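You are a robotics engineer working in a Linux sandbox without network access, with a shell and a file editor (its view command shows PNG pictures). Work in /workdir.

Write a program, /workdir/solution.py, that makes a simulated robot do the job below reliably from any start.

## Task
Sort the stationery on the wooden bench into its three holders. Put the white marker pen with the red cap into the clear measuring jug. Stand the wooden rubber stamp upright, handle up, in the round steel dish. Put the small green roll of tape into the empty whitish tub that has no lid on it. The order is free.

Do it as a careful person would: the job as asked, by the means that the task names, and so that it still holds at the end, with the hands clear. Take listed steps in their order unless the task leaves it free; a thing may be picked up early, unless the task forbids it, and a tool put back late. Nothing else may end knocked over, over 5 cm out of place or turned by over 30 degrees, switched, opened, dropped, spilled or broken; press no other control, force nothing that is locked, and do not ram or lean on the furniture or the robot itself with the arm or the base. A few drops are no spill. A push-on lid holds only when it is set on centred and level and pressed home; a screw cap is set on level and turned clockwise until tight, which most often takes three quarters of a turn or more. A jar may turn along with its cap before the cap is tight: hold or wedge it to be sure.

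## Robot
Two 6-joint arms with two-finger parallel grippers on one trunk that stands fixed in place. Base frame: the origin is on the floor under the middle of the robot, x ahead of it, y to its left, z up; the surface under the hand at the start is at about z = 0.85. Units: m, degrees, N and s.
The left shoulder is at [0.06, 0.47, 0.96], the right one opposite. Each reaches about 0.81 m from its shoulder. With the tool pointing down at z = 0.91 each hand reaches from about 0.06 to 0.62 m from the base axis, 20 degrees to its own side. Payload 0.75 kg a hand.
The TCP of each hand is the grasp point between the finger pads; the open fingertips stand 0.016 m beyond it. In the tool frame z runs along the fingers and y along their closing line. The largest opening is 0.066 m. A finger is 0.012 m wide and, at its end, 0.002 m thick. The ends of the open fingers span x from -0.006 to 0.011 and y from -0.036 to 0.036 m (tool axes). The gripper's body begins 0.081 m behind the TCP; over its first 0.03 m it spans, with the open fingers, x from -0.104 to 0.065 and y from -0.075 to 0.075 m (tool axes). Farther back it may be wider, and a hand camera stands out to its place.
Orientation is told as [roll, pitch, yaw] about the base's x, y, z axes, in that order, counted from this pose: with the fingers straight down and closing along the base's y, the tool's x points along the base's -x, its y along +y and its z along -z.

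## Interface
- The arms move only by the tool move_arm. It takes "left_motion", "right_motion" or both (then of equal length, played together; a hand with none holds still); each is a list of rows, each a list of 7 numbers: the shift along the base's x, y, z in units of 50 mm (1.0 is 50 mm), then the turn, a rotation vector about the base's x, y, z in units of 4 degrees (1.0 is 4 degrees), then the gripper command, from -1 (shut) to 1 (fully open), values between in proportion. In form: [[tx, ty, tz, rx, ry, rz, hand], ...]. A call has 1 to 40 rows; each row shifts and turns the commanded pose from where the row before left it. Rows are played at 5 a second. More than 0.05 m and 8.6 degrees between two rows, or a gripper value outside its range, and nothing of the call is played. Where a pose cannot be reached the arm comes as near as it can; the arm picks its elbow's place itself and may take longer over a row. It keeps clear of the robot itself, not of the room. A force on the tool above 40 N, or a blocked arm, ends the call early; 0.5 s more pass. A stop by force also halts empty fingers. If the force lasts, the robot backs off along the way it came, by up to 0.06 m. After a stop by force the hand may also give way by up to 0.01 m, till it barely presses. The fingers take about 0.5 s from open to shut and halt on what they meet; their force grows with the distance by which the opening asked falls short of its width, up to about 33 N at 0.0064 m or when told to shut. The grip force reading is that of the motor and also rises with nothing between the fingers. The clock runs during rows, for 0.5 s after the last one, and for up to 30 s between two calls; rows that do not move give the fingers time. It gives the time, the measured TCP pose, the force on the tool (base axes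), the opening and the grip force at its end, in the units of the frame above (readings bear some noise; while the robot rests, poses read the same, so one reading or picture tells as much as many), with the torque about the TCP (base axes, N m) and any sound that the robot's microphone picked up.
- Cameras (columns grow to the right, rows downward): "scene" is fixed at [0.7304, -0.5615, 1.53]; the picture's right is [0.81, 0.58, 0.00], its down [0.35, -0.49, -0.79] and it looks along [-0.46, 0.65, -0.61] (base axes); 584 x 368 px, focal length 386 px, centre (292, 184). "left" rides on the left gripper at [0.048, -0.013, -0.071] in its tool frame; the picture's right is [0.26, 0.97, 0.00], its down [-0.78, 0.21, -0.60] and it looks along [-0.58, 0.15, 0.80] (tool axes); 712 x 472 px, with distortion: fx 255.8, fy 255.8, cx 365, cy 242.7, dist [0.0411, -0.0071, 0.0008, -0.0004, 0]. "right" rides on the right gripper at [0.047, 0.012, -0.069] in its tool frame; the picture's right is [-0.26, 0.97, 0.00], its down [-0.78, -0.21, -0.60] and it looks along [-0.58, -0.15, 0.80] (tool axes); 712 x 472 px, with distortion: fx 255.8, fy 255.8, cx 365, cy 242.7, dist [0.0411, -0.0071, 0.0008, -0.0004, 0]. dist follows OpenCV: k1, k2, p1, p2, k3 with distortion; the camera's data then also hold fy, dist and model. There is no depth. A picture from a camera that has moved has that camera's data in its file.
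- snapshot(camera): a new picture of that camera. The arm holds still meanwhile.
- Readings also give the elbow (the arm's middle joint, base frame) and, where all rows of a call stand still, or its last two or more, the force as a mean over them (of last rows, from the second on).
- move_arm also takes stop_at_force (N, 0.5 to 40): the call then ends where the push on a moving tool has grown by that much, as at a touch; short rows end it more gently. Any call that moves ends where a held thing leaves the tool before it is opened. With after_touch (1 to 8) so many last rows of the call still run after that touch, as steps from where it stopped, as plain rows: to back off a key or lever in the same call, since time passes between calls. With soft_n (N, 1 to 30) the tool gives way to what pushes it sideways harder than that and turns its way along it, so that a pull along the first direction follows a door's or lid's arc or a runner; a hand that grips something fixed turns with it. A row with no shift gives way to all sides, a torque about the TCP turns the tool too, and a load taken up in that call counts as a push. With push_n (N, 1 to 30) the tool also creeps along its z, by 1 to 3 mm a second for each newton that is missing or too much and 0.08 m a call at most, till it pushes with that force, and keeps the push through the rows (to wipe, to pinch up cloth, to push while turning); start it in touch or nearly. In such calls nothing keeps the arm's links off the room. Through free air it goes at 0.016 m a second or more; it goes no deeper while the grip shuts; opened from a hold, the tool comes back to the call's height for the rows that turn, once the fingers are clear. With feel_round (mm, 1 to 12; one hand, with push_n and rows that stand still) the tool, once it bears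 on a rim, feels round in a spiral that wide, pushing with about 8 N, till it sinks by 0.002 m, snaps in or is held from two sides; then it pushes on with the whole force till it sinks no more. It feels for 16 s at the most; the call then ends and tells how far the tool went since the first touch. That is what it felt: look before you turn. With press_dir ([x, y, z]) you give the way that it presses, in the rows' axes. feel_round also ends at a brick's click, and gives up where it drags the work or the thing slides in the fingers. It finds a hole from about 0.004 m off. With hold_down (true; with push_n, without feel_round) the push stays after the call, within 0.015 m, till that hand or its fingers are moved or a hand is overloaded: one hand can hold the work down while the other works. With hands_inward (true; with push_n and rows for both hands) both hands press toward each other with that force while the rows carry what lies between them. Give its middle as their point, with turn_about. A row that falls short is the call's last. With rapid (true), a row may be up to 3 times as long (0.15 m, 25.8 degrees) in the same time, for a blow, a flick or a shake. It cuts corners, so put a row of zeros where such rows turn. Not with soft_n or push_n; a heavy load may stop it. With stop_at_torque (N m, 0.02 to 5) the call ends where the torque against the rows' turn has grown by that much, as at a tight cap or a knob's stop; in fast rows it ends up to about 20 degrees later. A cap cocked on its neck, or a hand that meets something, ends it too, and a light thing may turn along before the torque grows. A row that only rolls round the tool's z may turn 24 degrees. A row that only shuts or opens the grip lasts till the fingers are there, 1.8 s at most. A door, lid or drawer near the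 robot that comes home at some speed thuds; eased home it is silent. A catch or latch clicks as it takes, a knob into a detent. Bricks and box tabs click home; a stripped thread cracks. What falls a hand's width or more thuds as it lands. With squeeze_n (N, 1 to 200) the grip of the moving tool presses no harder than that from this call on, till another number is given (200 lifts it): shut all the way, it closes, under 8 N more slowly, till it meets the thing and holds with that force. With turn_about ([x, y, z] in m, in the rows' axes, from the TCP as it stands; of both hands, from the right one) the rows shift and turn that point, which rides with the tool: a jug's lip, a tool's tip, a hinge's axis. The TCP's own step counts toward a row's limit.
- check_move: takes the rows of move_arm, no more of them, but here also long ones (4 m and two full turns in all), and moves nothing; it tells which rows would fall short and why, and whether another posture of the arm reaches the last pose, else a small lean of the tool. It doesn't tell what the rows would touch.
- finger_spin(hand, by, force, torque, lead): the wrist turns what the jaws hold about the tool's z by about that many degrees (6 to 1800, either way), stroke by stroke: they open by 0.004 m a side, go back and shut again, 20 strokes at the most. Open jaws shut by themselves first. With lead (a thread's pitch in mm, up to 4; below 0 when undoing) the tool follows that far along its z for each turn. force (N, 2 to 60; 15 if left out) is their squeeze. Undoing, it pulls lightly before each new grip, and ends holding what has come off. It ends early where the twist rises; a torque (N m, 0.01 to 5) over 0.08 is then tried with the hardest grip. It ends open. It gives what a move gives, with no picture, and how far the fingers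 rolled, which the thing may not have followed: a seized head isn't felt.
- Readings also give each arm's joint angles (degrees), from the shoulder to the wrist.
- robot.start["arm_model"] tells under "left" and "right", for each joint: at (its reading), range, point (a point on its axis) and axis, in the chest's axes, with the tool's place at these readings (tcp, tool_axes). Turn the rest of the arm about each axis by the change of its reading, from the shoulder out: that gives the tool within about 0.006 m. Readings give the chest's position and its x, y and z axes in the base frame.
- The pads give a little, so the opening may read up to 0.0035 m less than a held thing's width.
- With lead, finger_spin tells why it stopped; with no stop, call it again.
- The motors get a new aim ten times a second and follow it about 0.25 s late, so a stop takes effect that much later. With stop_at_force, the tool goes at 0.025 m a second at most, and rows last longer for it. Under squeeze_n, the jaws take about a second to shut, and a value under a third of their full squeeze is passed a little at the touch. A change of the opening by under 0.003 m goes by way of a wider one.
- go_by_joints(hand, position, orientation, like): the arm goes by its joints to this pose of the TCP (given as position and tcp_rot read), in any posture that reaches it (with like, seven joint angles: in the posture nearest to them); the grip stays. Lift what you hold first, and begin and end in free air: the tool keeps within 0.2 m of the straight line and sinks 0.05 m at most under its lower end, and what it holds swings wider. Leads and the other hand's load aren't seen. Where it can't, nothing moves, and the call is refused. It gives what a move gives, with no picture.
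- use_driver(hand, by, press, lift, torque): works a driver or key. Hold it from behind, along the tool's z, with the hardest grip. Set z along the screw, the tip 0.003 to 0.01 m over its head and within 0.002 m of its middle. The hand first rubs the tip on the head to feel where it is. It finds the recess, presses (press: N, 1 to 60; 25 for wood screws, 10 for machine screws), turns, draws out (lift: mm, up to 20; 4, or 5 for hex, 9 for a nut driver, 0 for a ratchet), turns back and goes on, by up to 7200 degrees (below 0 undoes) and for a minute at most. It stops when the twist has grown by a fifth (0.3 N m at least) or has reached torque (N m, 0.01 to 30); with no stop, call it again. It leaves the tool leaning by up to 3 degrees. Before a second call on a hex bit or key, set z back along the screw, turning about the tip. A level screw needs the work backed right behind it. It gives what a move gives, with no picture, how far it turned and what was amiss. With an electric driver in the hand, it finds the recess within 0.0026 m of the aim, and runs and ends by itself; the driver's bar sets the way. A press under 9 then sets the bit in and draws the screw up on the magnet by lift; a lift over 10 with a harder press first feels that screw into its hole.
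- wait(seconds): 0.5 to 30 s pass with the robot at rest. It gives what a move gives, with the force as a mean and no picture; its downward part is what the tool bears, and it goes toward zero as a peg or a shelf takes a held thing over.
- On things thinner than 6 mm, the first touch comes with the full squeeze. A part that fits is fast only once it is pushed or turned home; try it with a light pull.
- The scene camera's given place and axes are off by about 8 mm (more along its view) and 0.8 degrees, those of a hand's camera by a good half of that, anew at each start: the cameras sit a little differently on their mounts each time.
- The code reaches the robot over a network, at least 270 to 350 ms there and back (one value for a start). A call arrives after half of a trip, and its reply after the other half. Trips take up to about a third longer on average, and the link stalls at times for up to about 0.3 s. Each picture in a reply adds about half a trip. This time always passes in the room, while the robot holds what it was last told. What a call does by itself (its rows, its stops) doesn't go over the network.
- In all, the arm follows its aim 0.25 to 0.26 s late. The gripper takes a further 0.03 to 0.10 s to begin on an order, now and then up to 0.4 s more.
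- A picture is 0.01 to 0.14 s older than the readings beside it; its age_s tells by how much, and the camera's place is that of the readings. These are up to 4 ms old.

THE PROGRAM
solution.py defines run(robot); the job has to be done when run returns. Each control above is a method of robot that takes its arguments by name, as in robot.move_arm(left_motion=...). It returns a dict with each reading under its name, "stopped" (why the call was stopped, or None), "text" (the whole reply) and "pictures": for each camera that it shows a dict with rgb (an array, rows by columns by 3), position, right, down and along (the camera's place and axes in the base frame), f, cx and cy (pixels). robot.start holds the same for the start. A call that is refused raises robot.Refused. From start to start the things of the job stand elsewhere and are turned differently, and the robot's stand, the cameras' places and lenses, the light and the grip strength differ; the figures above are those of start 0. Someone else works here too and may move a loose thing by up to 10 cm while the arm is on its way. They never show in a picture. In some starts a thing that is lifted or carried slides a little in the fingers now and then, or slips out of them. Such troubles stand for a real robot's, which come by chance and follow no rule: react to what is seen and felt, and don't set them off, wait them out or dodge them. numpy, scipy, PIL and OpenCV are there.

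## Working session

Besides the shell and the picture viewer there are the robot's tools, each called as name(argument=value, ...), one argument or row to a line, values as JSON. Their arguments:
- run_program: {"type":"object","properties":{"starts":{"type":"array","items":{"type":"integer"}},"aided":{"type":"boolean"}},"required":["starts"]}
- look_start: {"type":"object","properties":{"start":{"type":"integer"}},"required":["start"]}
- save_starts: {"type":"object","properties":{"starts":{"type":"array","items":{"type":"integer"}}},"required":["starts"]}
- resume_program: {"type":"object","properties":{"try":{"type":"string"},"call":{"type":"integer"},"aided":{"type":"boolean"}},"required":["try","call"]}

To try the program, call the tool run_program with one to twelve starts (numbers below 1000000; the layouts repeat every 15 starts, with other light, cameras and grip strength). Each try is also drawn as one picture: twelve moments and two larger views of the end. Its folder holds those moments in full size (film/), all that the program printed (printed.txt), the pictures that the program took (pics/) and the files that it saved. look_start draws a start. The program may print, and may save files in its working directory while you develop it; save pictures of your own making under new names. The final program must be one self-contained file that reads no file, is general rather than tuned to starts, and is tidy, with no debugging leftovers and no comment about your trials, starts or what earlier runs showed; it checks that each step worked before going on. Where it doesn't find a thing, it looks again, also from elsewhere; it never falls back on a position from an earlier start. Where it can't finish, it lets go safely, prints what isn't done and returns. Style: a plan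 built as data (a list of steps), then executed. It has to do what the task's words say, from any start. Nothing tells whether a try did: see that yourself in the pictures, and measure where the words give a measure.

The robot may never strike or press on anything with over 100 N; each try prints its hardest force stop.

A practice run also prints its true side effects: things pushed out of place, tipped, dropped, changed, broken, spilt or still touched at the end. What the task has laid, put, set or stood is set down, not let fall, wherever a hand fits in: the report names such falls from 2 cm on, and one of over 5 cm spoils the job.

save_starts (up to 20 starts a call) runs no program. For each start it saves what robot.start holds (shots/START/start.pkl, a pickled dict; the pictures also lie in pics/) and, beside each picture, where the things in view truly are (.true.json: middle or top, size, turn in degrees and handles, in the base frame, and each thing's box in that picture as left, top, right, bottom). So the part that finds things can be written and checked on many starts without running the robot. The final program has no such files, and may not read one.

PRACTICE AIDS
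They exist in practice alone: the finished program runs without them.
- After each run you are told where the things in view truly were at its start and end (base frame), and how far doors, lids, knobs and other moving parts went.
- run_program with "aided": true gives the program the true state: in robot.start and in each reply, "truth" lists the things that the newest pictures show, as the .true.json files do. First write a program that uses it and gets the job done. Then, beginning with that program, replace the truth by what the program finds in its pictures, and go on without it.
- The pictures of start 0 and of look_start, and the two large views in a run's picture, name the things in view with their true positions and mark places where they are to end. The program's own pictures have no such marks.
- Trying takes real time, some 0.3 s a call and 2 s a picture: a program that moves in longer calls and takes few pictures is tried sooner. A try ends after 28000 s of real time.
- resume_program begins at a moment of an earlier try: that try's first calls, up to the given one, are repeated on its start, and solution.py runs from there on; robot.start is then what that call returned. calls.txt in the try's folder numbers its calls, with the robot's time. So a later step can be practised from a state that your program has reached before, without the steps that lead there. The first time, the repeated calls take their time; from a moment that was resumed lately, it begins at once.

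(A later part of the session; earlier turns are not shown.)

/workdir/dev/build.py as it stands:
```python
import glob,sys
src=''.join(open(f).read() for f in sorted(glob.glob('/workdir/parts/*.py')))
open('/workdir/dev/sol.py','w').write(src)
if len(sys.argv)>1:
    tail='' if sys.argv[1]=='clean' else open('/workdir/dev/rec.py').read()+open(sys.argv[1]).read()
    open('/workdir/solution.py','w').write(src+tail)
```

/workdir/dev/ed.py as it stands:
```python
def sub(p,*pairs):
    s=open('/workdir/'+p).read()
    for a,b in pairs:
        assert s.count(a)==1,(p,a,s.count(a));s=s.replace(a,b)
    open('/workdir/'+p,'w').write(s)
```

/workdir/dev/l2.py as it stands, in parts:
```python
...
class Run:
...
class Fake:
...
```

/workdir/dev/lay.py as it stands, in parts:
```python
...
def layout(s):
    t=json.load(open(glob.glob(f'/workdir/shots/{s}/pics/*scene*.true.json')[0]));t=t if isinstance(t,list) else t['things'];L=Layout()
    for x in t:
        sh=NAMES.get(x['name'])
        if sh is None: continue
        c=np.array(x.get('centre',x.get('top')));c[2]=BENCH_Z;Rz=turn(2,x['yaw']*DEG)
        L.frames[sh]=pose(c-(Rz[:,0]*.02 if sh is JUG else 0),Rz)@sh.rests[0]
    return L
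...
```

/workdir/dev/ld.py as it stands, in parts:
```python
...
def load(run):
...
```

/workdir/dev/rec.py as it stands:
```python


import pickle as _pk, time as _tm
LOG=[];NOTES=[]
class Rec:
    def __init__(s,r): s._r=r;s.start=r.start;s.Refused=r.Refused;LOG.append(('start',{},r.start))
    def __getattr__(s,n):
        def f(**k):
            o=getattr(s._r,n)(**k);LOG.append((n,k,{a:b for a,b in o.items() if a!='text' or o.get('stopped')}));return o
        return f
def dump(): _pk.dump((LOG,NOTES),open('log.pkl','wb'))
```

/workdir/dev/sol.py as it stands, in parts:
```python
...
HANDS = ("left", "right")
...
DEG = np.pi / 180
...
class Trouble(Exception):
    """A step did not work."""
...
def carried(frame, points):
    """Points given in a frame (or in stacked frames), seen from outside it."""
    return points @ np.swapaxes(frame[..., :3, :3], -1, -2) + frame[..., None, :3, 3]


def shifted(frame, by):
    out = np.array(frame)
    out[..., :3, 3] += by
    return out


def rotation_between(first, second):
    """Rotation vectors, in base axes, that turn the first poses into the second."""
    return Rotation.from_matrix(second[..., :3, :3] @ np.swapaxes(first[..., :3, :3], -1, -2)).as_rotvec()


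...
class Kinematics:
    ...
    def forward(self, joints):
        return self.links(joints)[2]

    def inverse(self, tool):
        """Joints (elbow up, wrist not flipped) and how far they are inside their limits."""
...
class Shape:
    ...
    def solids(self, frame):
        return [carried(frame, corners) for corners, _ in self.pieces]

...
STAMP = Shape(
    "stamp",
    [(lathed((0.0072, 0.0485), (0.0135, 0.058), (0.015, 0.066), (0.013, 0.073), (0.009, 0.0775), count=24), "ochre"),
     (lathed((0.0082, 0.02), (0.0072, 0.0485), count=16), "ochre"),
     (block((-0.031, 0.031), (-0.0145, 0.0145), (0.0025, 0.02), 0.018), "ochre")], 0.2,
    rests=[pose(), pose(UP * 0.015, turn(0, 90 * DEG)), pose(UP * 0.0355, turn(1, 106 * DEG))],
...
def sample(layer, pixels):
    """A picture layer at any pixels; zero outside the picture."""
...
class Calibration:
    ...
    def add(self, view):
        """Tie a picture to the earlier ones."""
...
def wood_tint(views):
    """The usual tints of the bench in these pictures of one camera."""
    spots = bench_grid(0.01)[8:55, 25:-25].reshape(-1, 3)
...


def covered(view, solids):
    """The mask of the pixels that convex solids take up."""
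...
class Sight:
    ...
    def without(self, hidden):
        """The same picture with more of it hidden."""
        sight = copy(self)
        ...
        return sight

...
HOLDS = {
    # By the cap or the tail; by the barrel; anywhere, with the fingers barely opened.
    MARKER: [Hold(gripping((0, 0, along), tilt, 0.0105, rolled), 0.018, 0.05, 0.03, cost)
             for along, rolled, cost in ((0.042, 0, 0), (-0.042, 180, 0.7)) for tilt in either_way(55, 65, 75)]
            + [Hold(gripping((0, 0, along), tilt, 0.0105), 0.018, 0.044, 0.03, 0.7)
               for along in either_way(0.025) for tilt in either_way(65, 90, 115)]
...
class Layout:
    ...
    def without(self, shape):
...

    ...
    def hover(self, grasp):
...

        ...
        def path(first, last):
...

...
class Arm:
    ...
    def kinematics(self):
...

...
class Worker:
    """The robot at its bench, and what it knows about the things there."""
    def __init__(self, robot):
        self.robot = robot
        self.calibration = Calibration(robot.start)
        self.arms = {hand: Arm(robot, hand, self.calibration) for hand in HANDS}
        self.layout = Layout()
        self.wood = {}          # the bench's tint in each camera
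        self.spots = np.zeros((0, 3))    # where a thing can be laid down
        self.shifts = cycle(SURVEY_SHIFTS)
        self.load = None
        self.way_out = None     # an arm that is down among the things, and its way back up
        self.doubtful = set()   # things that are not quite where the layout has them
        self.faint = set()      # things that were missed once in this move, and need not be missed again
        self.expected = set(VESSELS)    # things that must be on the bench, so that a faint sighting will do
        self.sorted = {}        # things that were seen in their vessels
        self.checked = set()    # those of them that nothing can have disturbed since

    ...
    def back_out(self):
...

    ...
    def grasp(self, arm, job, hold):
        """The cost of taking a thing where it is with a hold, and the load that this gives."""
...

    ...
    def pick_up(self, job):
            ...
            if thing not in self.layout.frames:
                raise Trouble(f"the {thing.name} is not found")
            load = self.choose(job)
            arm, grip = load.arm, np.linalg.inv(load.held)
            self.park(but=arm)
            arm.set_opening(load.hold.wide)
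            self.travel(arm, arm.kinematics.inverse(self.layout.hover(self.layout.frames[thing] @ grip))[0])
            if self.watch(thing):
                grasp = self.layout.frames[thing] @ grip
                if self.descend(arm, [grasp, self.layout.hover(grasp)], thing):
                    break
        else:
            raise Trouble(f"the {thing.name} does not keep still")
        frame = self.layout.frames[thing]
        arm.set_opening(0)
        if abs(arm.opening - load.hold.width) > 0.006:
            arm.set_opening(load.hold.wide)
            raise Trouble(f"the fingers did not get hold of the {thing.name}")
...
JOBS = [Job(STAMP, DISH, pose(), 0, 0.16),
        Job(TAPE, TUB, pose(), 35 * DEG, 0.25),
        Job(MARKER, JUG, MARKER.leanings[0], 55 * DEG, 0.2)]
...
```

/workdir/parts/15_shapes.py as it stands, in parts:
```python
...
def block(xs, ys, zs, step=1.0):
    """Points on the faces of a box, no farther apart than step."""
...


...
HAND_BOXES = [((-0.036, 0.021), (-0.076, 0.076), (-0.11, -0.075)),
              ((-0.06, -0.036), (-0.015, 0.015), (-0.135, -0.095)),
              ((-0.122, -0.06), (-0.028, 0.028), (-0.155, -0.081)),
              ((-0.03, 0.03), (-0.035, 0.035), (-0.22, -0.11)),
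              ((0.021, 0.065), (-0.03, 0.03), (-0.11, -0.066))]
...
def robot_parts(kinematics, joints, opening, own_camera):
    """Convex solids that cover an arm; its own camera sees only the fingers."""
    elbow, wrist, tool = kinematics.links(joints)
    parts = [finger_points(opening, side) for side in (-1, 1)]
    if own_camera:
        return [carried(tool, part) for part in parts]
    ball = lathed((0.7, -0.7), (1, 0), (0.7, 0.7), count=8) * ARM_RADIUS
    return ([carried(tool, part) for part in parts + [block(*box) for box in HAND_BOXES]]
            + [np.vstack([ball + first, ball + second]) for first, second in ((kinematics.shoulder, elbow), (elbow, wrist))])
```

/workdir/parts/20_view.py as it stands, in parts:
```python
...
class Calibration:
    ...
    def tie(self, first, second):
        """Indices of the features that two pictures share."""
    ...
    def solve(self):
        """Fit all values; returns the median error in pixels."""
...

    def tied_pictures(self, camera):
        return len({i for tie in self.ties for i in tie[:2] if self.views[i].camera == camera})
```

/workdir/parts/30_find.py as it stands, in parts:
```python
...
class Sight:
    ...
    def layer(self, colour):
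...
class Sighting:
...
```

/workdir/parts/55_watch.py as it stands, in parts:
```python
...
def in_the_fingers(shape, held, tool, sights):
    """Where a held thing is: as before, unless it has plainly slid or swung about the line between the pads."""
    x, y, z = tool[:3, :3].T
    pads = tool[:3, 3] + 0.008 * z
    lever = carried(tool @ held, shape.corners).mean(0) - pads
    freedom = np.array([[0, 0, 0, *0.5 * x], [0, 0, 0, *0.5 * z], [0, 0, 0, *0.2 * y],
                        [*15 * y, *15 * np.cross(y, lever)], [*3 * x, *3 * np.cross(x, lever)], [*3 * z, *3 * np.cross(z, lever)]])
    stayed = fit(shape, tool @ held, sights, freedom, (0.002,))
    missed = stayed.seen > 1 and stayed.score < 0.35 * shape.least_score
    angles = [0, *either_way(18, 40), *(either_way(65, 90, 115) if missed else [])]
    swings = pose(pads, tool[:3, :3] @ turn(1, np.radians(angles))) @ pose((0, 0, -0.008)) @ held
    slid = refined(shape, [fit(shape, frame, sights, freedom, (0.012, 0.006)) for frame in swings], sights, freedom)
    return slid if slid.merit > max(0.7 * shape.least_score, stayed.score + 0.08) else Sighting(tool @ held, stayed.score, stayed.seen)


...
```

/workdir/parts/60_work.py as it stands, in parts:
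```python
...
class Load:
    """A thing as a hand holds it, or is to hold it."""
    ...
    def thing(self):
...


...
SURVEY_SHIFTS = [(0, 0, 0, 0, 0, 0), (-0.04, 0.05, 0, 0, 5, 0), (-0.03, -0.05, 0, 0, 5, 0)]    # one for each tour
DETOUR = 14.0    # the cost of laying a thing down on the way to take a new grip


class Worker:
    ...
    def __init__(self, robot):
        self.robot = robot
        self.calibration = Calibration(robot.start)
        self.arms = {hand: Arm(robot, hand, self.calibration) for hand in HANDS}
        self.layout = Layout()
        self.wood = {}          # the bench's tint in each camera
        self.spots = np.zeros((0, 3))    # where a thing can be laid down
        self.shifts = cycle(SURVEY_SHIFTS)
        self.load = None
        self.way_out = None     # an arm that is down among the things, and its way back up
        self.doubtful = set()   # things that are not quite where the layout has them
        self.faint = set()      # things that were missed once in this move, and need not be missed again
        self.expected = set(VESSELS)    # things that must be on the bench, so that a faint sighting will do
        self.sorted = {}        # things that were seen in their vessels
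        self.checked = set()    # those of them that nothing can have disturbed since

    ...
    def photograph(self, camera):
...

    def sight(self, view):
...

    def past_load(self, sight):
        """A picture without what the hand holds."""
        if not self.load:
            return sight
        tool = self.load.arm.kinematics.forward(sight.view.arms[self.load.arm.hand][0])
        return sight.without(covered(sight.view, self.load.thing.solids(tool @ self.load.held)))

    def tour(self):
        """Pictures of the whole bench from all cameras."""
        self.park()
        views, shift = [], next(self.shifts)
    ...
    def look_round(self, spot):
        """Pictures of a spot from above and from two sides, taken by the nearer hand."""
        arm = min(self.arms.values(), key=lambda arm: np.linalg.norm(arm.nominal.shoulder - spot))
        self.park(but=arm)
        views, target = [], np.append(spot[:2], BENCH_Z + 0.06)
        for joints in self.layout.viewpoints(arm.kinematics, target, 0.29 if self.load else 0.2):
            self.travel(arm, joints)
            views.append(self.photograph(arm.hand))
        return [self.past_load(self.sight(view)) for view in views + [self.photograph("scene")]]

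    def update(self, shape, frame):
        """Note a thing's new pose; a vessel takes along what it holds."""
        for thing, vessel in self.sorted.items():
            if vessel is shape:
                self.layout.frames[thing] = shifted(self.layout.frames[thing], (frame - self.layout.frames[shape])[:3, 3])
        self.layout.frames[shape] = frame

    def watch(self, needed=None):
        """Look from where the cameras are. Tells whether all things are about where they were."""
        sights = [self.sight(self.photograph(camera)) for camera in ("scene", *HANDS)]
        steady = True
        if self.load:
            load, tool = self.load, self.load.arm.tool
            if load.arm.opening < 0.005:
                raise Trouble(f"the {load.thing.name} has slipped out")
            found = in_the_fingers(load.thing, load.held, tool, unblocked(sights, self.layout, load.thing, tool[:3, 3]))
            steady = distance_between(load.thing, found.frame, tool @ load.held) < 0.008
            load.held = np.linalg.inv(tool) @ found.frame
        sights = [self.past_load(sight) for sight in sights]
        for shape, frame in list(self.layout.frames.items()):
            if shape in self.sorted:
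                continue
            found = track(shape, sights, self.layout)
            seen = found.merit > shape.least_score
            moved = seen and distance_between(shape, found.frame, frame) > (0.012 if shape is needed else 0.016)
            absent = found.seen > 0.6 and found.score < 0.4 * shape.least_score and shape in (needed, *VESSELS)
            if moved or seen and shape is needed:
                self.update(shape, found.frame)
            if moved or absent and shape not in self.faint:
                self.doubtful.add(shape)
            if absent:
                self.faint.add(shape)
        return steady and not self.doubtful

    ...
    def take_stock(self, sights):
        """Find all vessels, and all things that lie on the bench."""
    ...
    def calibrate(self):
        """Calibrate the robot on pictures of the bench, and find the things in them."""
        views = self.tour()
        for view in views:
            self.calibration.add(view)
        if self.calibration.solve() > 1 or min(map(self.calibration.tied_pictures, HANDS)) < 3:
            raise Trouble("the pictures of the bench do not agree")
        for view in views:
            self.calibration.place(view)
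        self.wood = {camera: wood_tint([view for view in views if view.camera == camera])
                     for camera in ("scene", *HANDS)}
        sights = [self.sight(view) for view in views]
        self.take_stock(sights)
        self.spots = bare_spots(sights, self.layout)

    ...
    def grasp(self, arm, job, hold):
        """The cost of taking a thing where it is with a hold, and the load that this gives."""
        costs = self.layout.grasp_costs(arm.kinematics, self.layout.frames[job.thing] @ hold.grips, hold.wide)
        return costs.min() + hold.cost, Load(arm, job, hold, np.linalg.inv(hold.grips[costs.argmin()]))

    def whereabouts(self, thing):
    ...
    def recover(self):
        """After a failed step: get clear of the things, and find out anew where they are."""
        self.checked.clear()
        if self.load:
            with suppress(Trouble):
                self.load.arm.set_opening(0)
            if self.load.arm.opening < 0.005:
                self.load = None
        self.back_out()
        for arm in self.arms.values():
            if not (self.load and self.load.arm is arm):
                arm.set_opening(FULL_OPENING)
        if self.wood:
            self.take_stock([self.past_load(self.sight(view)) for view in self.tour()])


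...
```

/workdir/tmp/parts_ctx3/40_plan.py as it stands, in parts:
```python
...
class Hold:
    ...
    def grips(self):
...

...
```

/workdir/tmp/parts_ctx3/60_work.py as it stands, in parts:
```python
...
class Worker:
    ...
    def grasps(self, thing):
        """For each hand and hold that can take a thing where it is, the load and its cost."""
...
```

```bash
cd /workdir && export OMP_NUM_THREADS=1 OPENBLAS_NUM_THREADS=1 && python3 - <<'E'
import sys;sys.path.insert(0,'dev')
from ed import sub
sub('parts/60_work.py',
('''DETOUR = 14.0    # the cost of laying a thing down on the way to take a new grip
''','''DETOUR = 14.0    # the cost of laying a thing down on the way to take a new grip
BLIND = 10.0     # the cost of gripping with a hand whose camera is of no use
'''),
("self.wood = {}          # the bench's tint in each camera","self.wood = {}          # the bench's tint in each camera that shows it"),
('''    def past_load(self, sight):
        """A picture without what the hand holds."""
        if not self.load:
            return sight
        tool = self.load.arm.kinematics.forward(sight.view.arms[self.load.arm.hand][0])
        return sight.without(covered(sight.view, self.load.thing.solids(tool @ self.load.held)))
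''','''    def past_load(self, sight):
        """A picture without what the hand holds."""
        if not self.load:
            return sight
        tool = self.load.arm.kinematics.forward(sight.view.arms[self.load.arm.hand][0])
        return sight.without(covered(sight.view, self.load.thing.solids(tool @ self.load.held)))

    def sights(self, views):
        return [self.past_load(self.sight(view)) for view in views if view.camera in self.wood]
'''),
('''        """Pictures of a spot from above and from two sides, taken by the nearer hand."""
        arm = min(self.arms.values(), key=lambda arm: np.linalg.norm(arm.nominal.shoulder - spot))
''','''        """Pictures of a spot from above and from two sides, taken by the nearest hand that sees."""
        arm = min((arm for hand, arm in self.arms.items() if hand in self.wood),
                  key=lambda arm: np.linalg.norm(arm.nominal.shoulder - spot))
'''),
('''        return [self.past_load(self.sight(view)) for view in views + [self.photograph("scene")]]
''','''        return self.sights(views + [self.photograph("scene")] if views else self.tour())
'''),
('''for camera in ("scene", *HANDS)]
        steady = True''','''for camera in self.wood]
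        steady = True'''),
('''        if self.calibration.solve() > 1 or min(map(self.calibration.tied_pictures, HANDS)) < 3:
            raise Trouble("the pictures of the bench do not agree")
''','''        cameras = list(filter(self.calibration.has_tied, ("scene", *HANDS)))
        if self.calibration.solve() > 1 or len(cameras) < 2:
            raise Trouble("the pictures of the bench do not agree")
'''),
('''        self.wood = {camera: wood_tint([view for view in views if view.camera == camera])
                     for camera in ("scene", *HANDS)}
        sights = [self.sight(view) for view in views]
''','''        self.wood = {camera: wood_tint([view for view in views if view.camera == camera]) for camera in cameras}
        sights = self.sights(views)
'''),
('''        return costs.min() + hold.cost, Load(arm, job, hold, np.linalg.inv(hold.grips[costs.argmin()]))
''','''        return (costs.min() + hold.cost + BLIND * (arm.hand not in self.wood),
                Load(arm, job, hold, np.linalg.inv(hold.grips[costs.argmin()])))
'''),
('''self.take_stock([self.past_load(self.sight(view)) for view in self.tour()])''','''self.take_stock(self.sights(self.tour()))'''))
sub('parts/20_view.py',('''    def tied_pictures(self, camera):
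        return len({i for tie in self.ties for i in tie[:2] if self.views[i].camera == camera})
''','''    def has_tied(self, camera):
        """Whether enough of a camera's pictures show the grain; those of a dazzled one do not."""
        tied = {index for tie in self.ties for index in tie[:2] if self.views[index].camera == camera}
        return len(tied) >= (3 if camera in HANDS else 1)
'''))
E
cat dev/x4.py dev/am.py; grep -n "tied_pictures" dev/*.py
```

```text
import sys as _sys
_run=run;_T=[None]
_NAMES={'marker pen':MARKER,'sample jug':JUG,'tested stamp':STAMP,'parts dish':DISH,'insulating tape':TAPE,'returns tub':TUB}
_OUT=[]
def say(*a): _OUT.append(' '.join(map(str,a)))
def _r(v,k=1000): return np.round(np.asarray(v)*k).astype(int).tolist()
def _truth():
    out={}
    for n,k,o in LOG[-3:]:
        for t in o.get('truth') or []:
            if t['name'] in _NAMES: out[_NAMES[t['name']]]=t
    return out
def _err(sh,T):
    t=_truth().get(sh)
    if t is None: return ''
    c=np.array(t.get('centre',t.get('top')));m=sh.centre(T) if sh is not DISH else T[:3,3]+UP*.014
    return f"err {_r(m-c)} tilt {t.get('tilt')}"
def _now():
    return f"[{len(LOG)-1} {next((o['time'] for n,k,o in LOG[::-1] if 'time' in o),0):.0f}s]"
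def wrap(owner,name,after=None,before=None):
    f=owner[name] if isinstance(owner,dict) else getattr(owner,name)
    def g(*a,**k):
        if before: before(*a,**k)
        try: r=f(*a,**k)
        except Trouble as e: say(_now(),name,'TROUBLE',e);raise
        except Exception: import traceback;say(_now(),name,'ERROR',traceback.format_exc());raise
        if after: after(r,*a,**k)
        return r
    g.__name__=name
    owner.__setitem__(name,g) if isinstance(owner,dict) else setattr(owner,name,g)
G=globals()
def _ph(v,w,c): NOTES.append(('view',len(LOG)-1,v.__dict__,v.arms,LOG[-1][2].get('truth')))
wrap(Worker,'photograph',_ph)
def _cal(r,w): NOTES.append(('cal',w.calibration.values));NOTES.append(('wood',w.wood))
wrap(Worker,'calibrate',_cal)
wrap(G,'find_on_bench',lambda f,sh,*a:say('  locate',sh.name,f'{f.score:.2f} seen {f.seen:.1f}',_r(f.frame[:3,3]),_err(sh,f.frame)))
wrap(G,'track',lambda f,sh,s,L:say('  track',sh.name,f'{f.score:.2f} seen {f.seen:.1f} shift {1000*distance_between(sh,f.frame,L.frames[sh]):.1f}',_err(sh,f.frame)))
wrap(G,'in_the_fingers',lambda f,sh,held,tool,s:say('  held',sh.name,f'{f.score:.2f} seen {f.seen:.1f} shift {1000*distance_between(sh,f.frame,tool@held):.1f} rot {_r(rotation_between(held,np.linalg.inv(tool)@f.frame),1/DEG)}',_err(sh,f.frame)))
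def _w(w,*a,**k):
    say(_now(),'watch',a[0].name if a and a[0] else '');NOTES.append(('state',len(LOG),{s.name:f for s,f in w.layout.frames.items()},w.load and (w.load.arm.hand,w.load.thing.name,w.load.held)))
wrap(Worker,'watch',None,_w)
wrap(Worker,'choose',lambda m,w,j:say(_now(),'choose',j.thing.name,m.arm.hand,'hold',HOLDS[j.thing].index(m.hold)))
wrap(Worker,'needs_new_grip',lambda r,w:r and say(_now(),'NEW GRIP'))
wrap(Worker,'descend',None,lambda w,a,way,n:w.load and say(_now(),'descend lowest',_r(carried(way[0]@w.load.held,w.load.thing.corners)[:,2].min()),'mid',_r(w.load.thing.centre(way[0]@w.load.held))))
wrap(Worker,'look_round',None,lambda w,p:(say(_now(),'look_round',_r(p)),NOTES.append(('round',len(LOG),{s.name:f for s,f in w.layout.frames.items()},p))))
wrap(Worker,'recover',None,lambda w:say(_now(),'RECOVER'))
wrap(Worker,'sort');wrap(Worker,'stand_back')
wrap(Worker,'stopover',lambda r,w,l,f,o:w.load and say(_now(),'stopover',r[1] is not None and _r(r[1][:3,3]),f'{r[0]:.1f} of',len(f)))
wrap(G,'find_in',lambda f,v,sh,*a:say('  find_in',v.name,sh.name,f'{f.score:.2f} seen {f.seen:.1f} tilt {np.degrees(np.arccos(f.frame[2,2])):.0f}',_err(sh,f.frame)))
wrap(G,'bare_spots',lambda r,*a:say('  spots',len(r)))
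wrap(Arm,'follow',lambda r,a,tools,*k:say(_now(),'follow',a.hand,'to',_r(tools[-1][:3,3]),'err',_r((a.tool-tools[-1])[:3,3],1e4),_r(rotation_between(tools[-1],a.tool),10/DEG),'F',LOG[-1][2][a.hand+'_contact_force']))
wrap(Arm,'set_opening',lambda r,a,o:say(_now(),'opening',o,a.opening,LOG[-1][2][a.hand+'_grasp_force']))
def run(robot):
    PLAN[:]=[(getattr(Worker,s[0].__name__),*s[1:]) for s in PLAN]
    try: _run(Rec(robot))
    finally:
        dump();open('trace.txt','w').write('\n'.join(_OUT)+'\n')
_AM={'left': {'at': [0.08, -17.86, 0.0, 85.39, -0.09, 112.77, 0.13], 'range': [[-175.0, 175.0], [-104.0, 70.0], [0.0, 0.0], [2.0, 178.0], [-175.0, 175.0], [-105.0, 126.0], [-175.0, 175.0]], 'point': [[0.06, 0.47, -0.0481], [0.06, 0.47, 0.0], [0.06, 0.47, 0.0], [0.0247, 0.47, 0.3038], [0.2095, 0.4698, 0.3803], [0.3019, 0.4697, 0.4185], [0.3013, 0.4698, 0.3137]], 'axis': [[0.0, 0.0, -1.0], [0.0013, 1.0, 0.0], [0.0, 0.0, 0.0], [0.0013, 1.0, 0.0], [-0.9241, 0.0012, -0.3823], [0.0007, 1.0, 0.0014], [0.0052, -0.0014, 1.0]], 'slides': [False, False, False, False, False, False, False], 'tcp': [0.3009, 0.47, 0.2187], 'tool_axes': [[-1.0, -0.0023, 0.0044], [-0.0023, 1.0, 0.0014], [-0.0044, 0.0014, -1.0]]}, 'right': {'at': [59.63, 14.88, 0.0, 45.8, 0.02, 119.92, 59.6], 'range': [[-175.0, 175.0], [-104.0, 70.0], [0.0, 0.0], [2.0, 178.0], [-175.0, 175.0], [-105.0, 126.0], [-175.0, 175.0]], 'point': [[0.06, -0.47, -0.048], [0.06, -0.47, 0.0], [0.06, -0.47, 0.0], [0.1281, -0.3539, 0.2746], [0.2162, -0.2034, 0.3726], [0.2603, -0.1282, 0.4216], [0.2597, -0.1291, 0.3168]], 'axis': [[0.0, 0.0, 1.0], [-0.8628, 0.5056, 0.0], [0.0, 0.0, 0.0], [-0.8628, 0.5056, 0.0], [0.4408, 0.7522, 0.4897], [-0.8629, 0.5054, 0.0003], [-0.0056, -0.0089, -0.9999]], 'slides': [False, False, False, False, False,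 False, False], 'tcp': [0.2593, -0.13, 0.2218], 'tool_axes': [[-1.0, 0.0001, 0.0048], [0.0, 1.0, -0.0089], [-0.0048, -0.0089, -0.9999]]}}
_run4=run
def run(robot):
    robot.start.setdefault('arm_model',_AM);_run4(robot)
dev/sol.py:492:    def tied_pictures(self, camera):
dev/sol.py:1363:        if self.calibration.solve() > 1 or min(map(self.calibration.tied_pictures, HANDS)) < 3:
dev/x3.py:27:    print(round(cal.solve(),2),len(cal.ties),[cal.tied_pictures(c) for c in cal.PART])
```

```bash
cd /workdir && cat dev/x4.py dev/am.py > tmp/x.py && python3 dev/build.py tmp/x.py
```

```text
(no output)
```

run_program(
  starts=[47,38],
  aided=true,
)

```text
start 47: the program ran to its end; ended at 475 s after 200 calls; force stops 0; side effects: none; picture: runs/022_start47/film.png
truly, at the start (base frame, m): marker pen middle [0.285, 0.151, 0.859], turned -155.0 degrees; sample jug middle [0.515, 0.19, 0.922], turned 0.0 degrees; tested stamp middle [0.441, -0.024, 0.889], turned 56.0 degrees; parts dish top [0.568, 0.024, 0.864], turned 87.0 degrees; insulating tape middle [0.264, -0.105, 0.859], turned 114.0 degrees; returns tub middle [0.516, -0.14, 0.9], turned -170.0 degrees; steel parts dish middle [0.568, 0.024, 0.871], turned 87.0 degrees
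truly, at the end (base frame, m): marker pen middle [0.507, 0.193, 0.91], turned -65.0 degrees; sample jug middle [0.514, 0.192, 0.922], turned 0.0 degrees; tested stamp middle [0.565, 0.015, 0.903], turned 52.0 degrees; parts dish top [0.568, 0.024, 0.864], turned 87.0 degrees; insulating tape middle [0.523, -0.133, 0.863], turned -115.0 degrees; returns tub middle [0.516, -0.14, 0.9], turned -170.0 degrees; parts scale tare button middle [0.564, 0.455, 0.869], slid to -0.0 (shut 0.0, open 0.002)
truly, parts that move: parts scale tare button slides from 0 (shut) to 2 (open) mm: -0 at the start, -0 to -0 on the way, -0 at the end
sort the stamp into the dish failed: the right arm cannot follow a straight way
sort the stamp into the dish failed: the right arm cannot follow a straight way
Done: the stamp into the dish
Done: the tape into the tub
Done: the marker into the jug

start 38: the program ran to its end; ended at 287 s after 135 calls; force stops 0; side effects: none; picture: runs/022_start38/film.png
truly, at the start (base frame, m): marker pen middle [0.258, 0.092, 0.859], turned -89.0 degrees; sample jug middle [0.386, 0.168, 0.922], turned 3.0 degrees; tested stamp middle [0.225, -0.069, 0.889], turned -31.0 degrees; parts dish top [0.509, -0.032, 0.864], turned -169.0 degrees; insulating tape middle [0.271, -0.304, 0.859], turned 158.0 degrees; returns tub middle [0.445, -0.332, 0.9], turned 64.0 degrees; parts scale tare button middle [0.564, 0.405, 0.869], slid to -0.0 (shut 0.0, open 0.002); steel parts dish middle [0.509, -0.032, 0.871], turned -169.0 degrees
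truly, at the end (base frame, m): marker pen middle [0.369, 0.164, 0.909], turned -111.0 degrees; sample jug middle [0.386, 0.168, 0.922], turned 3.0 degrees; tested stamp middle [0.513, -0.035, 0.903], turned -61.0 degrees; parts dish top [0.509, -0.032, 0.864], turned -169.0 degrees; insulating tape middle [0.454, -0.337, 0.863], turned -81.0 degrees; returns tub middle [0.445, -0.332, 0.9], turned 64.0 degrees; parts scale tare button middle [0.564, 0.405, 0.869], slid to -0.0 (shut 0.0, open 0.002)
truly, parts that move: parts scale tare button slides from 0 (shut) to 2 (open) mm: -0 at the start, -0 to -0 on the way, -0 at the end
Done: the stamp into the dish
Done: the tape into the tub
Done: the marker into the jug
```

```bash
cd /workdir && grep -v "track\|locate" runs/022_start47/trace.txt | cut -c1-150 | head -70
```

```text
  spots 28
[31 84s] look_round [261, -103, 850]
[38 106s] choose stamp right hold 3
[39 110s] opening 0.064 0.0659 0.2
[41 120s] watch stamp
[43 120s] follow TROUBLE the right arm cannot follow a straight way
[43 120s] descend TROUBLE the right arm cannot follow a straight way
[43 120s] sort TROUBLE the right arm cannot follow a straight way
[43 120s] RECOVER
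[43 120s] follow TROUBLE the right arm cannot follow a straight way
[43 120s] recover TROUBLE the right arm cannot follow a straight way
[43 120s] RECOVER
[44 123s] opening 0.066 0.0659 0.0
[45 124s] opening 0.066 0.0659 0.0
[75 206s] look_round [261, -103, 850]
[82 224s] choose stamp right hold 4
[83 227s] opening 0.064 0.0659 0.1
[84 234s] watch stamp
[87 237s] follow right to [437, -20, 917] err [-22, -20, -41] [-9, 0, 1] F [-9.7, -13.0, 2.3]
[87 237s] watch stamp
[90 240s] opening 0 0.0278 24.3
[91 242s] follow right to [436, -21, 964] err [7, -12, -37] [2, 5, -2] F [-0.3, -0.9, -9.4]
[91 242s] watch 
  held stamp 0.62 seen 1.4 shift 0.0 rot [0, 0, 0] err [-1, 3, -1] tilt 0
[94 247s] watch dish
  held stamp 0.62 seen 1.5 shift 0.0 rot [0, 0, 0] err [-1, 4, 1] tilt 6
[96 247s] descend lowest 864 mid [561, 21, 902]
[97 251s] follow right to [557, 19, 925] err [25, -11, 30] [1, -2, -2] F [1.1, 3.7, 5.8]
[97 251s] watch dish
  held stamp 0.25 seen 1.5 shift 0.0 rot [0, 0, 0] err [-1, 5, 1] tilt 1
[100 254s] opening 0.052 0.0518 0.1
[101 256s] follow right to [556, 18, 977] err [25, -21, -3] [0, 0, -4] F [23.4, 24.0, 1.1]
[102 257s] opening 0.066 0.0659 0.1
[102 257s] look_round [565, 28, 850]
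  find_in dish stamp 0.45 seen 4.0 tilt 2 err [-3, 3, 2] tilt 0
[109 266s] choose tape right hold 6
[110 270s] opening 0.036 0.0359 0.0
[111 274s] watch tape
[114 278s] follow right to [236, -96, 872] err [14, 11, -26] [-2, -2, -3] F [1.0, 3.2, 6.0]
[114 278s] watch tape
[117 280s] opening 0 0.0137 23.8
[118 282s] follow right to [237, -96, 919] err [10, -29, -1] [-4, 1, 0] F [-0.1, -0.8, -9.9]
[118 282s] watch 
  held tape 0.79 seen 1.2 shift 0.0 rot [0, 0, 0] err [-2, 2, -1] tilt 0
[121 290s] watch tub
  held tape 0.89 seen 1.2 shift 0.0 rot [0, 0, 0] err [-5, 2, 0] tilt 17
[123 290s] descend lowest 868 mid [514, -130, 885]
[124 295s] follow right to [522, -150, 900] err [24, -8, 31] [2, -5, -2] F [5.3, 4.5, 6.2]
[124 295s] watch tub
  held tape 0.22 seen 0.6 shift 0.0 rot [0, 0, 0] err [-5, 2, -1] tilt 16
[127 298s] opening 0.023 0.0229 0.0
[128 301s] follow right to [520, -151, 1006] err [-5, 5, -10] [-1, 1, -2] F [16.6, 12.9, 1.4]
[129 302s] opening 0.066 0.0655 0.1
[129 302s] look_round [512, -138, 850]
  find_in tub tape 0.64 seen 1.0 tilt 18 err [-2, 3, 7] tilt 0
[136 319s] choose marker left hold 3
[138 330s] opening 0.05 0.05 0.0
[139 337s] watch marker
[142 341s] follow left to [239, 134, 868] err [-15, -23, 13] [-2, 0, -2] F [-3.8, -5.8, 10.8]
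[142 341s] watch marker
[145 344s] follow left to [202, 117, 925] err [12, 15, -20] [2, 0, 0] F [1.4, 0.4, -8.3]
[145 344s] look_round [275, 97, 859]
[153 366s] choose marker left hold 3
[155 381s] opening 0.05 0.05 0.1
[156 388s] watch marker
[159 392s] follow left to [231, 78, 868] err [-15, -5, 15] [0, 4, -3] F [-2.4, -6.9, 9.5]
[159 392s] watch marker
[162 394s] opening 0 0.017 23.8
[163 397s] follow left to [231, 79, 919] err [12, 17, -16] [-2, -3, 2] F [0.2, -0.3, -8.8]
[163 397s] watch 
```

```bash
cd /workdir && export OMP_NUM_THREADS=1 OPENBLAS_NUM_THREADS=1 && python3 dev/build.py && sed -n 36,48p runs/022_start47/calls.txt | cut -c1-170; sed -n 1,24p runs/022_start47/trace.txt | cut -c1-120; cat > tmp/e9.py <<'E'
import sys;sys.path.insert(0,'/workdir/dev')
from l2 import *
R=Run('022_start47')
for i in range(38,45):
    n,k,o=R.LOG[i];print(i,n,o.get('right_joint angles'),o.get('right_position'),o.get('stopped'))
L=R.states[min(R.states)][0];w=Worker(Fake(R.LOG[0][2]));w.calibration.values=R.cal.values;w.wood=R.wood;w.layout=L
w.spots=np.zeros((0,3))
arm=w.arms['right'];c,load=w.grasp(arm,JOBS[0],HOLDS[STAMP][3]);g=L.frames[STAMP]@np.linalg.inv(load.held);print(c)
for T in(L.hover(g),g):
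    q,r=arm.kinematics.inverse(T);print(np.round(q/DEG,1),r)
E
python3 tmp/e9.py
```

```text
36 106.5 s move_arm
37 106.8 s snapshot
38 107.2 s snapshot
39 109.6 s move_arm
40 118.4 s move_arm
41 120.4 s move_arm
42 120.7 s snapshot
43 121.1 s snapshot
44 123.1 s move_arm
45 124.5 s move_arm
46 131.2 s move_arm
47 140.4 s move_arm
48 143.2 s move_arm
  locate tub 0.55 seen 5.7 [513, -137, 850] err [-3, 3, 0] tilt 0
  locate dish 0.62 seen 4.6 [564, 27, 850] err [-4, 3, 0] tilt None
  locate jug 0.34 seen 3.0 [497, 193, 850] err [1, 3, 0] tilt 0
  locate tape 0.50 seen 4.8 [261, -103, 850] err [-3, 2, 0] tilt 0
  locate marker 0.61 seen 3.1 [282, 154, 859] err [-3, 3, 0] tilt 0
  locate stamp 0.48 seen 5.2 [437, -20, 850] err [-4, 4, 1] tilt 0
  spots 28
[31 84s] look_round [261, -103, 850]
  track tape 0.71 seen 4.0 shift 0.7 err [-4, 3, 0] tilt 0
[38 106s] choose stamp right hold 3
[39 110s] opening 0.064 0.0659 0.2
[41 120s] watch stamp
  track tub 0.48 seen 1.8 shift 0.6 err [-3, 2, 0] tilt 0
  track dish 0.56 seen 2.0 shift 1.3 err [-2, 3, 0] tilt None
  track jug 0.34 seen 0.6 shift 1.5 err [1, 1, 0] tilt 0
  track tape 0.77 seen 0.1 shift 2.0 err [-4, 5, 0] tilt 0
  track marker 0.52 seen 1.0 shift 0.5 err [-3, 3, 0] tilt 0
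  track stamp 0.62 seen 2.0 shift 5.3 err [0, 1, 1] tilt 0
[43 120s] follow TROUBLE the right arm cannot follow a straight way
[43 120s] descend TROUBLE the right arm cannot follow a straight way
[43 120s] sort TROUBLE the right arm cannot follow a straight way
[43 120s] RECOVER
[43 120s] follow TROUBLE the right arm cannot follow a straight way
[43 120s] recover TROUBLE the right arm cannot follow a straight way
38 snapshot None None None
39 move_arm [26.9, 29.8, 0.0, 59.7, 39.6, 111.7, -109.0] [0.3882, -0.1712, 1.0496] None
40 move_arm [71.3, 27.9, 0.0, 59.2, -52.9, 82.7, 99.8] [0.3776, -0.0243, 1.0948] None
41 move_arm [72.8, 43.0, 0.0, 59.1, -55.8, 81.5, 106.1] [0.3778, 0.0044, 0.9615] None
42 snapshot None None None
43 snapshot None None None
44 move_arm [72.8, 43.0, 0.0, 59.1, -55.8, 81.4, 106.2] [0.3781, 0.0043, 0.9609] None
0.13951510716144394
[ 72.3  43.1  59.3 -55.5  81.6 105.7] 0.3814234666311688
[ 66.3  46.5  61.  -57.3  74.  106.7] 0.3221980011603508
```

```bash
cd /workdir && python3 - <<'E'
import sys;sys.path.insert(0,'dev')
from ed import sub
sub('parts/60_work.py',
('''                grasp = self.layout.frames[thing] @ grip
                if self.descend''','''                grasps = self.layout.frames[thing] @ thing.twins @ grip
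                grasp = grasps[np.linalg.norm(rotation_between(arm.tool, grasps), axis=1).argmin()]
                if self.descend'''),
('''                self.load = None
        self.back_out()
''','''                self.load = None
        with suppress(Trouble):
            self.back_out()
'''))
E
python3 dev/build.py; awk 'length>120{print FILENAME":"FNR": "$0}' parts/*.py; python3 - <<'E'
import re,ast,collections
src=open('dev/sol.py').read();words=collections.Counter(re.findall(r'[A-Za-z_]\w*',src))
t=ast.parse(src);names=set()
for n in ast.walk(t):
    if isinstance(n,(ast.FunctionDef,ast.ClassDef)): names.add(n.name)
    if isinstance(n,ast.Name) and isinstance(n.ctx,ast.Store): names.add(n.id)
    if isinstance(n,ast.Attribute) and isinstance(n.ctx,ast.Store): names.add(n.attr)
    if isinstance(n,ast.alias): names.add(n.asname or n.name)
    if isinstance(n,ast.arg): names.add(n.arg)
print([n for n in names if words[n]==1])
E
python3 -m pyflakes dev/sol.py 2>&1 | head
```

```text
parts/15_shapes.py:166:             + [np.vstack([ball + first, ball + second]) for first, second in ((kinematics.shoulder, elbow), (elbow, wrist))])
parts/30_find.py:128:                 strip = sample(sight.layer(colour), pixels[0][:, None] + (normals * step[:, None])[:, None] * steps[:, None])
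parts/55_watch.py:88:                         [*15 * y, *15 * np.cross(y, lever)], [*3 * x, *3 * np.cross(x, lever)], [*3 * z, *3 * np.cross(z, lever)]])
parts/55_watch.py:94:     return slid if slid.merit > max(0.7 * shape.least_score, stayed.score + 0.08) else Sighting(tool @ held, stayed.score, stayed.seen)
parts/60_work.py:152:                 self.layout.frames[thing] = shifted(self.layout.frames[thing], (frame - self.layout.frames[shape])[:3, 3])
['run', '__str__']
python3.13: No module named pyflakes
```

```bash
cd /workdir && python3 - <<'E'
import sys;sys.path.insert(0,'dev')
from ed import sub
sub('parts/15_shapes.py',
('''    return ([carried(tool, part) for part in parts + [block(*box) for box in HAND_BOXES]]
            + [np.vstack([ball + first, ball + second]) for first, second in ((kinematics.shoulder, elbow), (elbow, wrist))])
''','''    limbs = [np.vstack([ball + elbow, ball + end]) for end in (kinematics.shoulder, wrist)]
    return [carried(tool, part) for part in parts + [block(*box) for box in HAND_BOXES]] + limbs
'''))
sub('parts/30_find.py',
('''                strip = sample(sight.layer(colour), pixels[0][:, None] + (normals * step[:, None])[:, None] * steps[:, None])
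''','''                across = (normals * step[:, None])[:, None] * steps[:, None]
                strip = sample(sight.layer(colour), pixels[0][:, None] + across)
'''))
sub('parts/55_watch.py',
('''    freedom = np.array([[0, 0, 0, *0.5 * x], [0, 0, 0, *0.5 * z], [0, 0, 0, *0.2 * y],
                        [*15 * y, *15 * np.cross(y, lever)], [*3 * x, *3 * np.cross(x, lever)], [*3 * z, *3 * np.cross(z, lever)]])
''','''    freedom = np.array([[0, 0, 0, *slide] for slide in (0.5 * x, 0.5 * z, 0.2 * y)]
                       + [[*swing, *np.cross(swing, lever)] for swing in (15 * y, 3 * x, 3 * z)])
'''),
('''    return slid if slid.merit > max(0.7 * shape.least_score, stayed.score + 0.08) else Sighting(tool @ held, stayed.score, stayed.seen)
''','''    if slid.merit > max(0.7 * shape.least_score, stayed.score + 0.08):
        return slid
    return Sighting(tool @ held, stayed.score, stayed.seen)
'''))
sub('parts/60_work.py',
('''        for thing, vessel in self.sorted.items():
            if vessel is shape:
                self.layout.frames[thing] = shifted(self.layout.frames[thing], (frame - self.layout.frames[shape])[:3, 3])
        self.layout.frames[shape] = frame
''','''        frames = self.layout.frames
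        for thing, vessel in self.sorted.items():
            if vessel is shape:
                frames[thing] = shifted(frames[thing], (frame - frames[shape])[:3, 3])
        frames[shape] = frame
'''))
E
python3 dev/build.py tmp/x.py; awk 'length>120' parts/*.py; cat tmp/a2.py | head -30
```

```text
import sys;sys.path.insert(0,'/workdir/dev')
from l2 import *
# timeline of true moves of things that are not held
for run in sys.argv[1:]:
    LOG,NOTES=pickle.load(open(f'/workdir/runs/{run}/log.pkl','rb'));last={};tools={}
    for i,(n,k,o) in enumerate(LOG):
        for h in HANDS:
            if h+'_position' in o: tools[h]=(np.array(o[h+'_position']),o[h+'_gripper_width'])
        if o.get('stopped'): print(run,i,'STOP',o['stopped'])
        for t in o.get('truth') or []:
            if t['name'] not in NAMES: continue
            c=np.array(t.get('centre',t.get('top')));p=last.get(t['name'])
            if p is not None and np.linalg.norm(c-p[0])>.0025 and min(w for _,w in tools.values())>.035 and np.linalg.norm(c[2]-p[0][2])<.003 or p is not None and NAMES[t['name']] in(JUG,TUB,DISH) and np.linalg.norm(c-p[0])>.0025:
                print(run,'calls',p[1],i,t['name'],p[0],'->',c,'yaw',p[2],t['yaw'],'tool dist',[round(float(np.linalg.norm(x-p[0])),2) for x,_ in tools.values()])
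            last[t['name']]=(c,i,t['yaw'])
```

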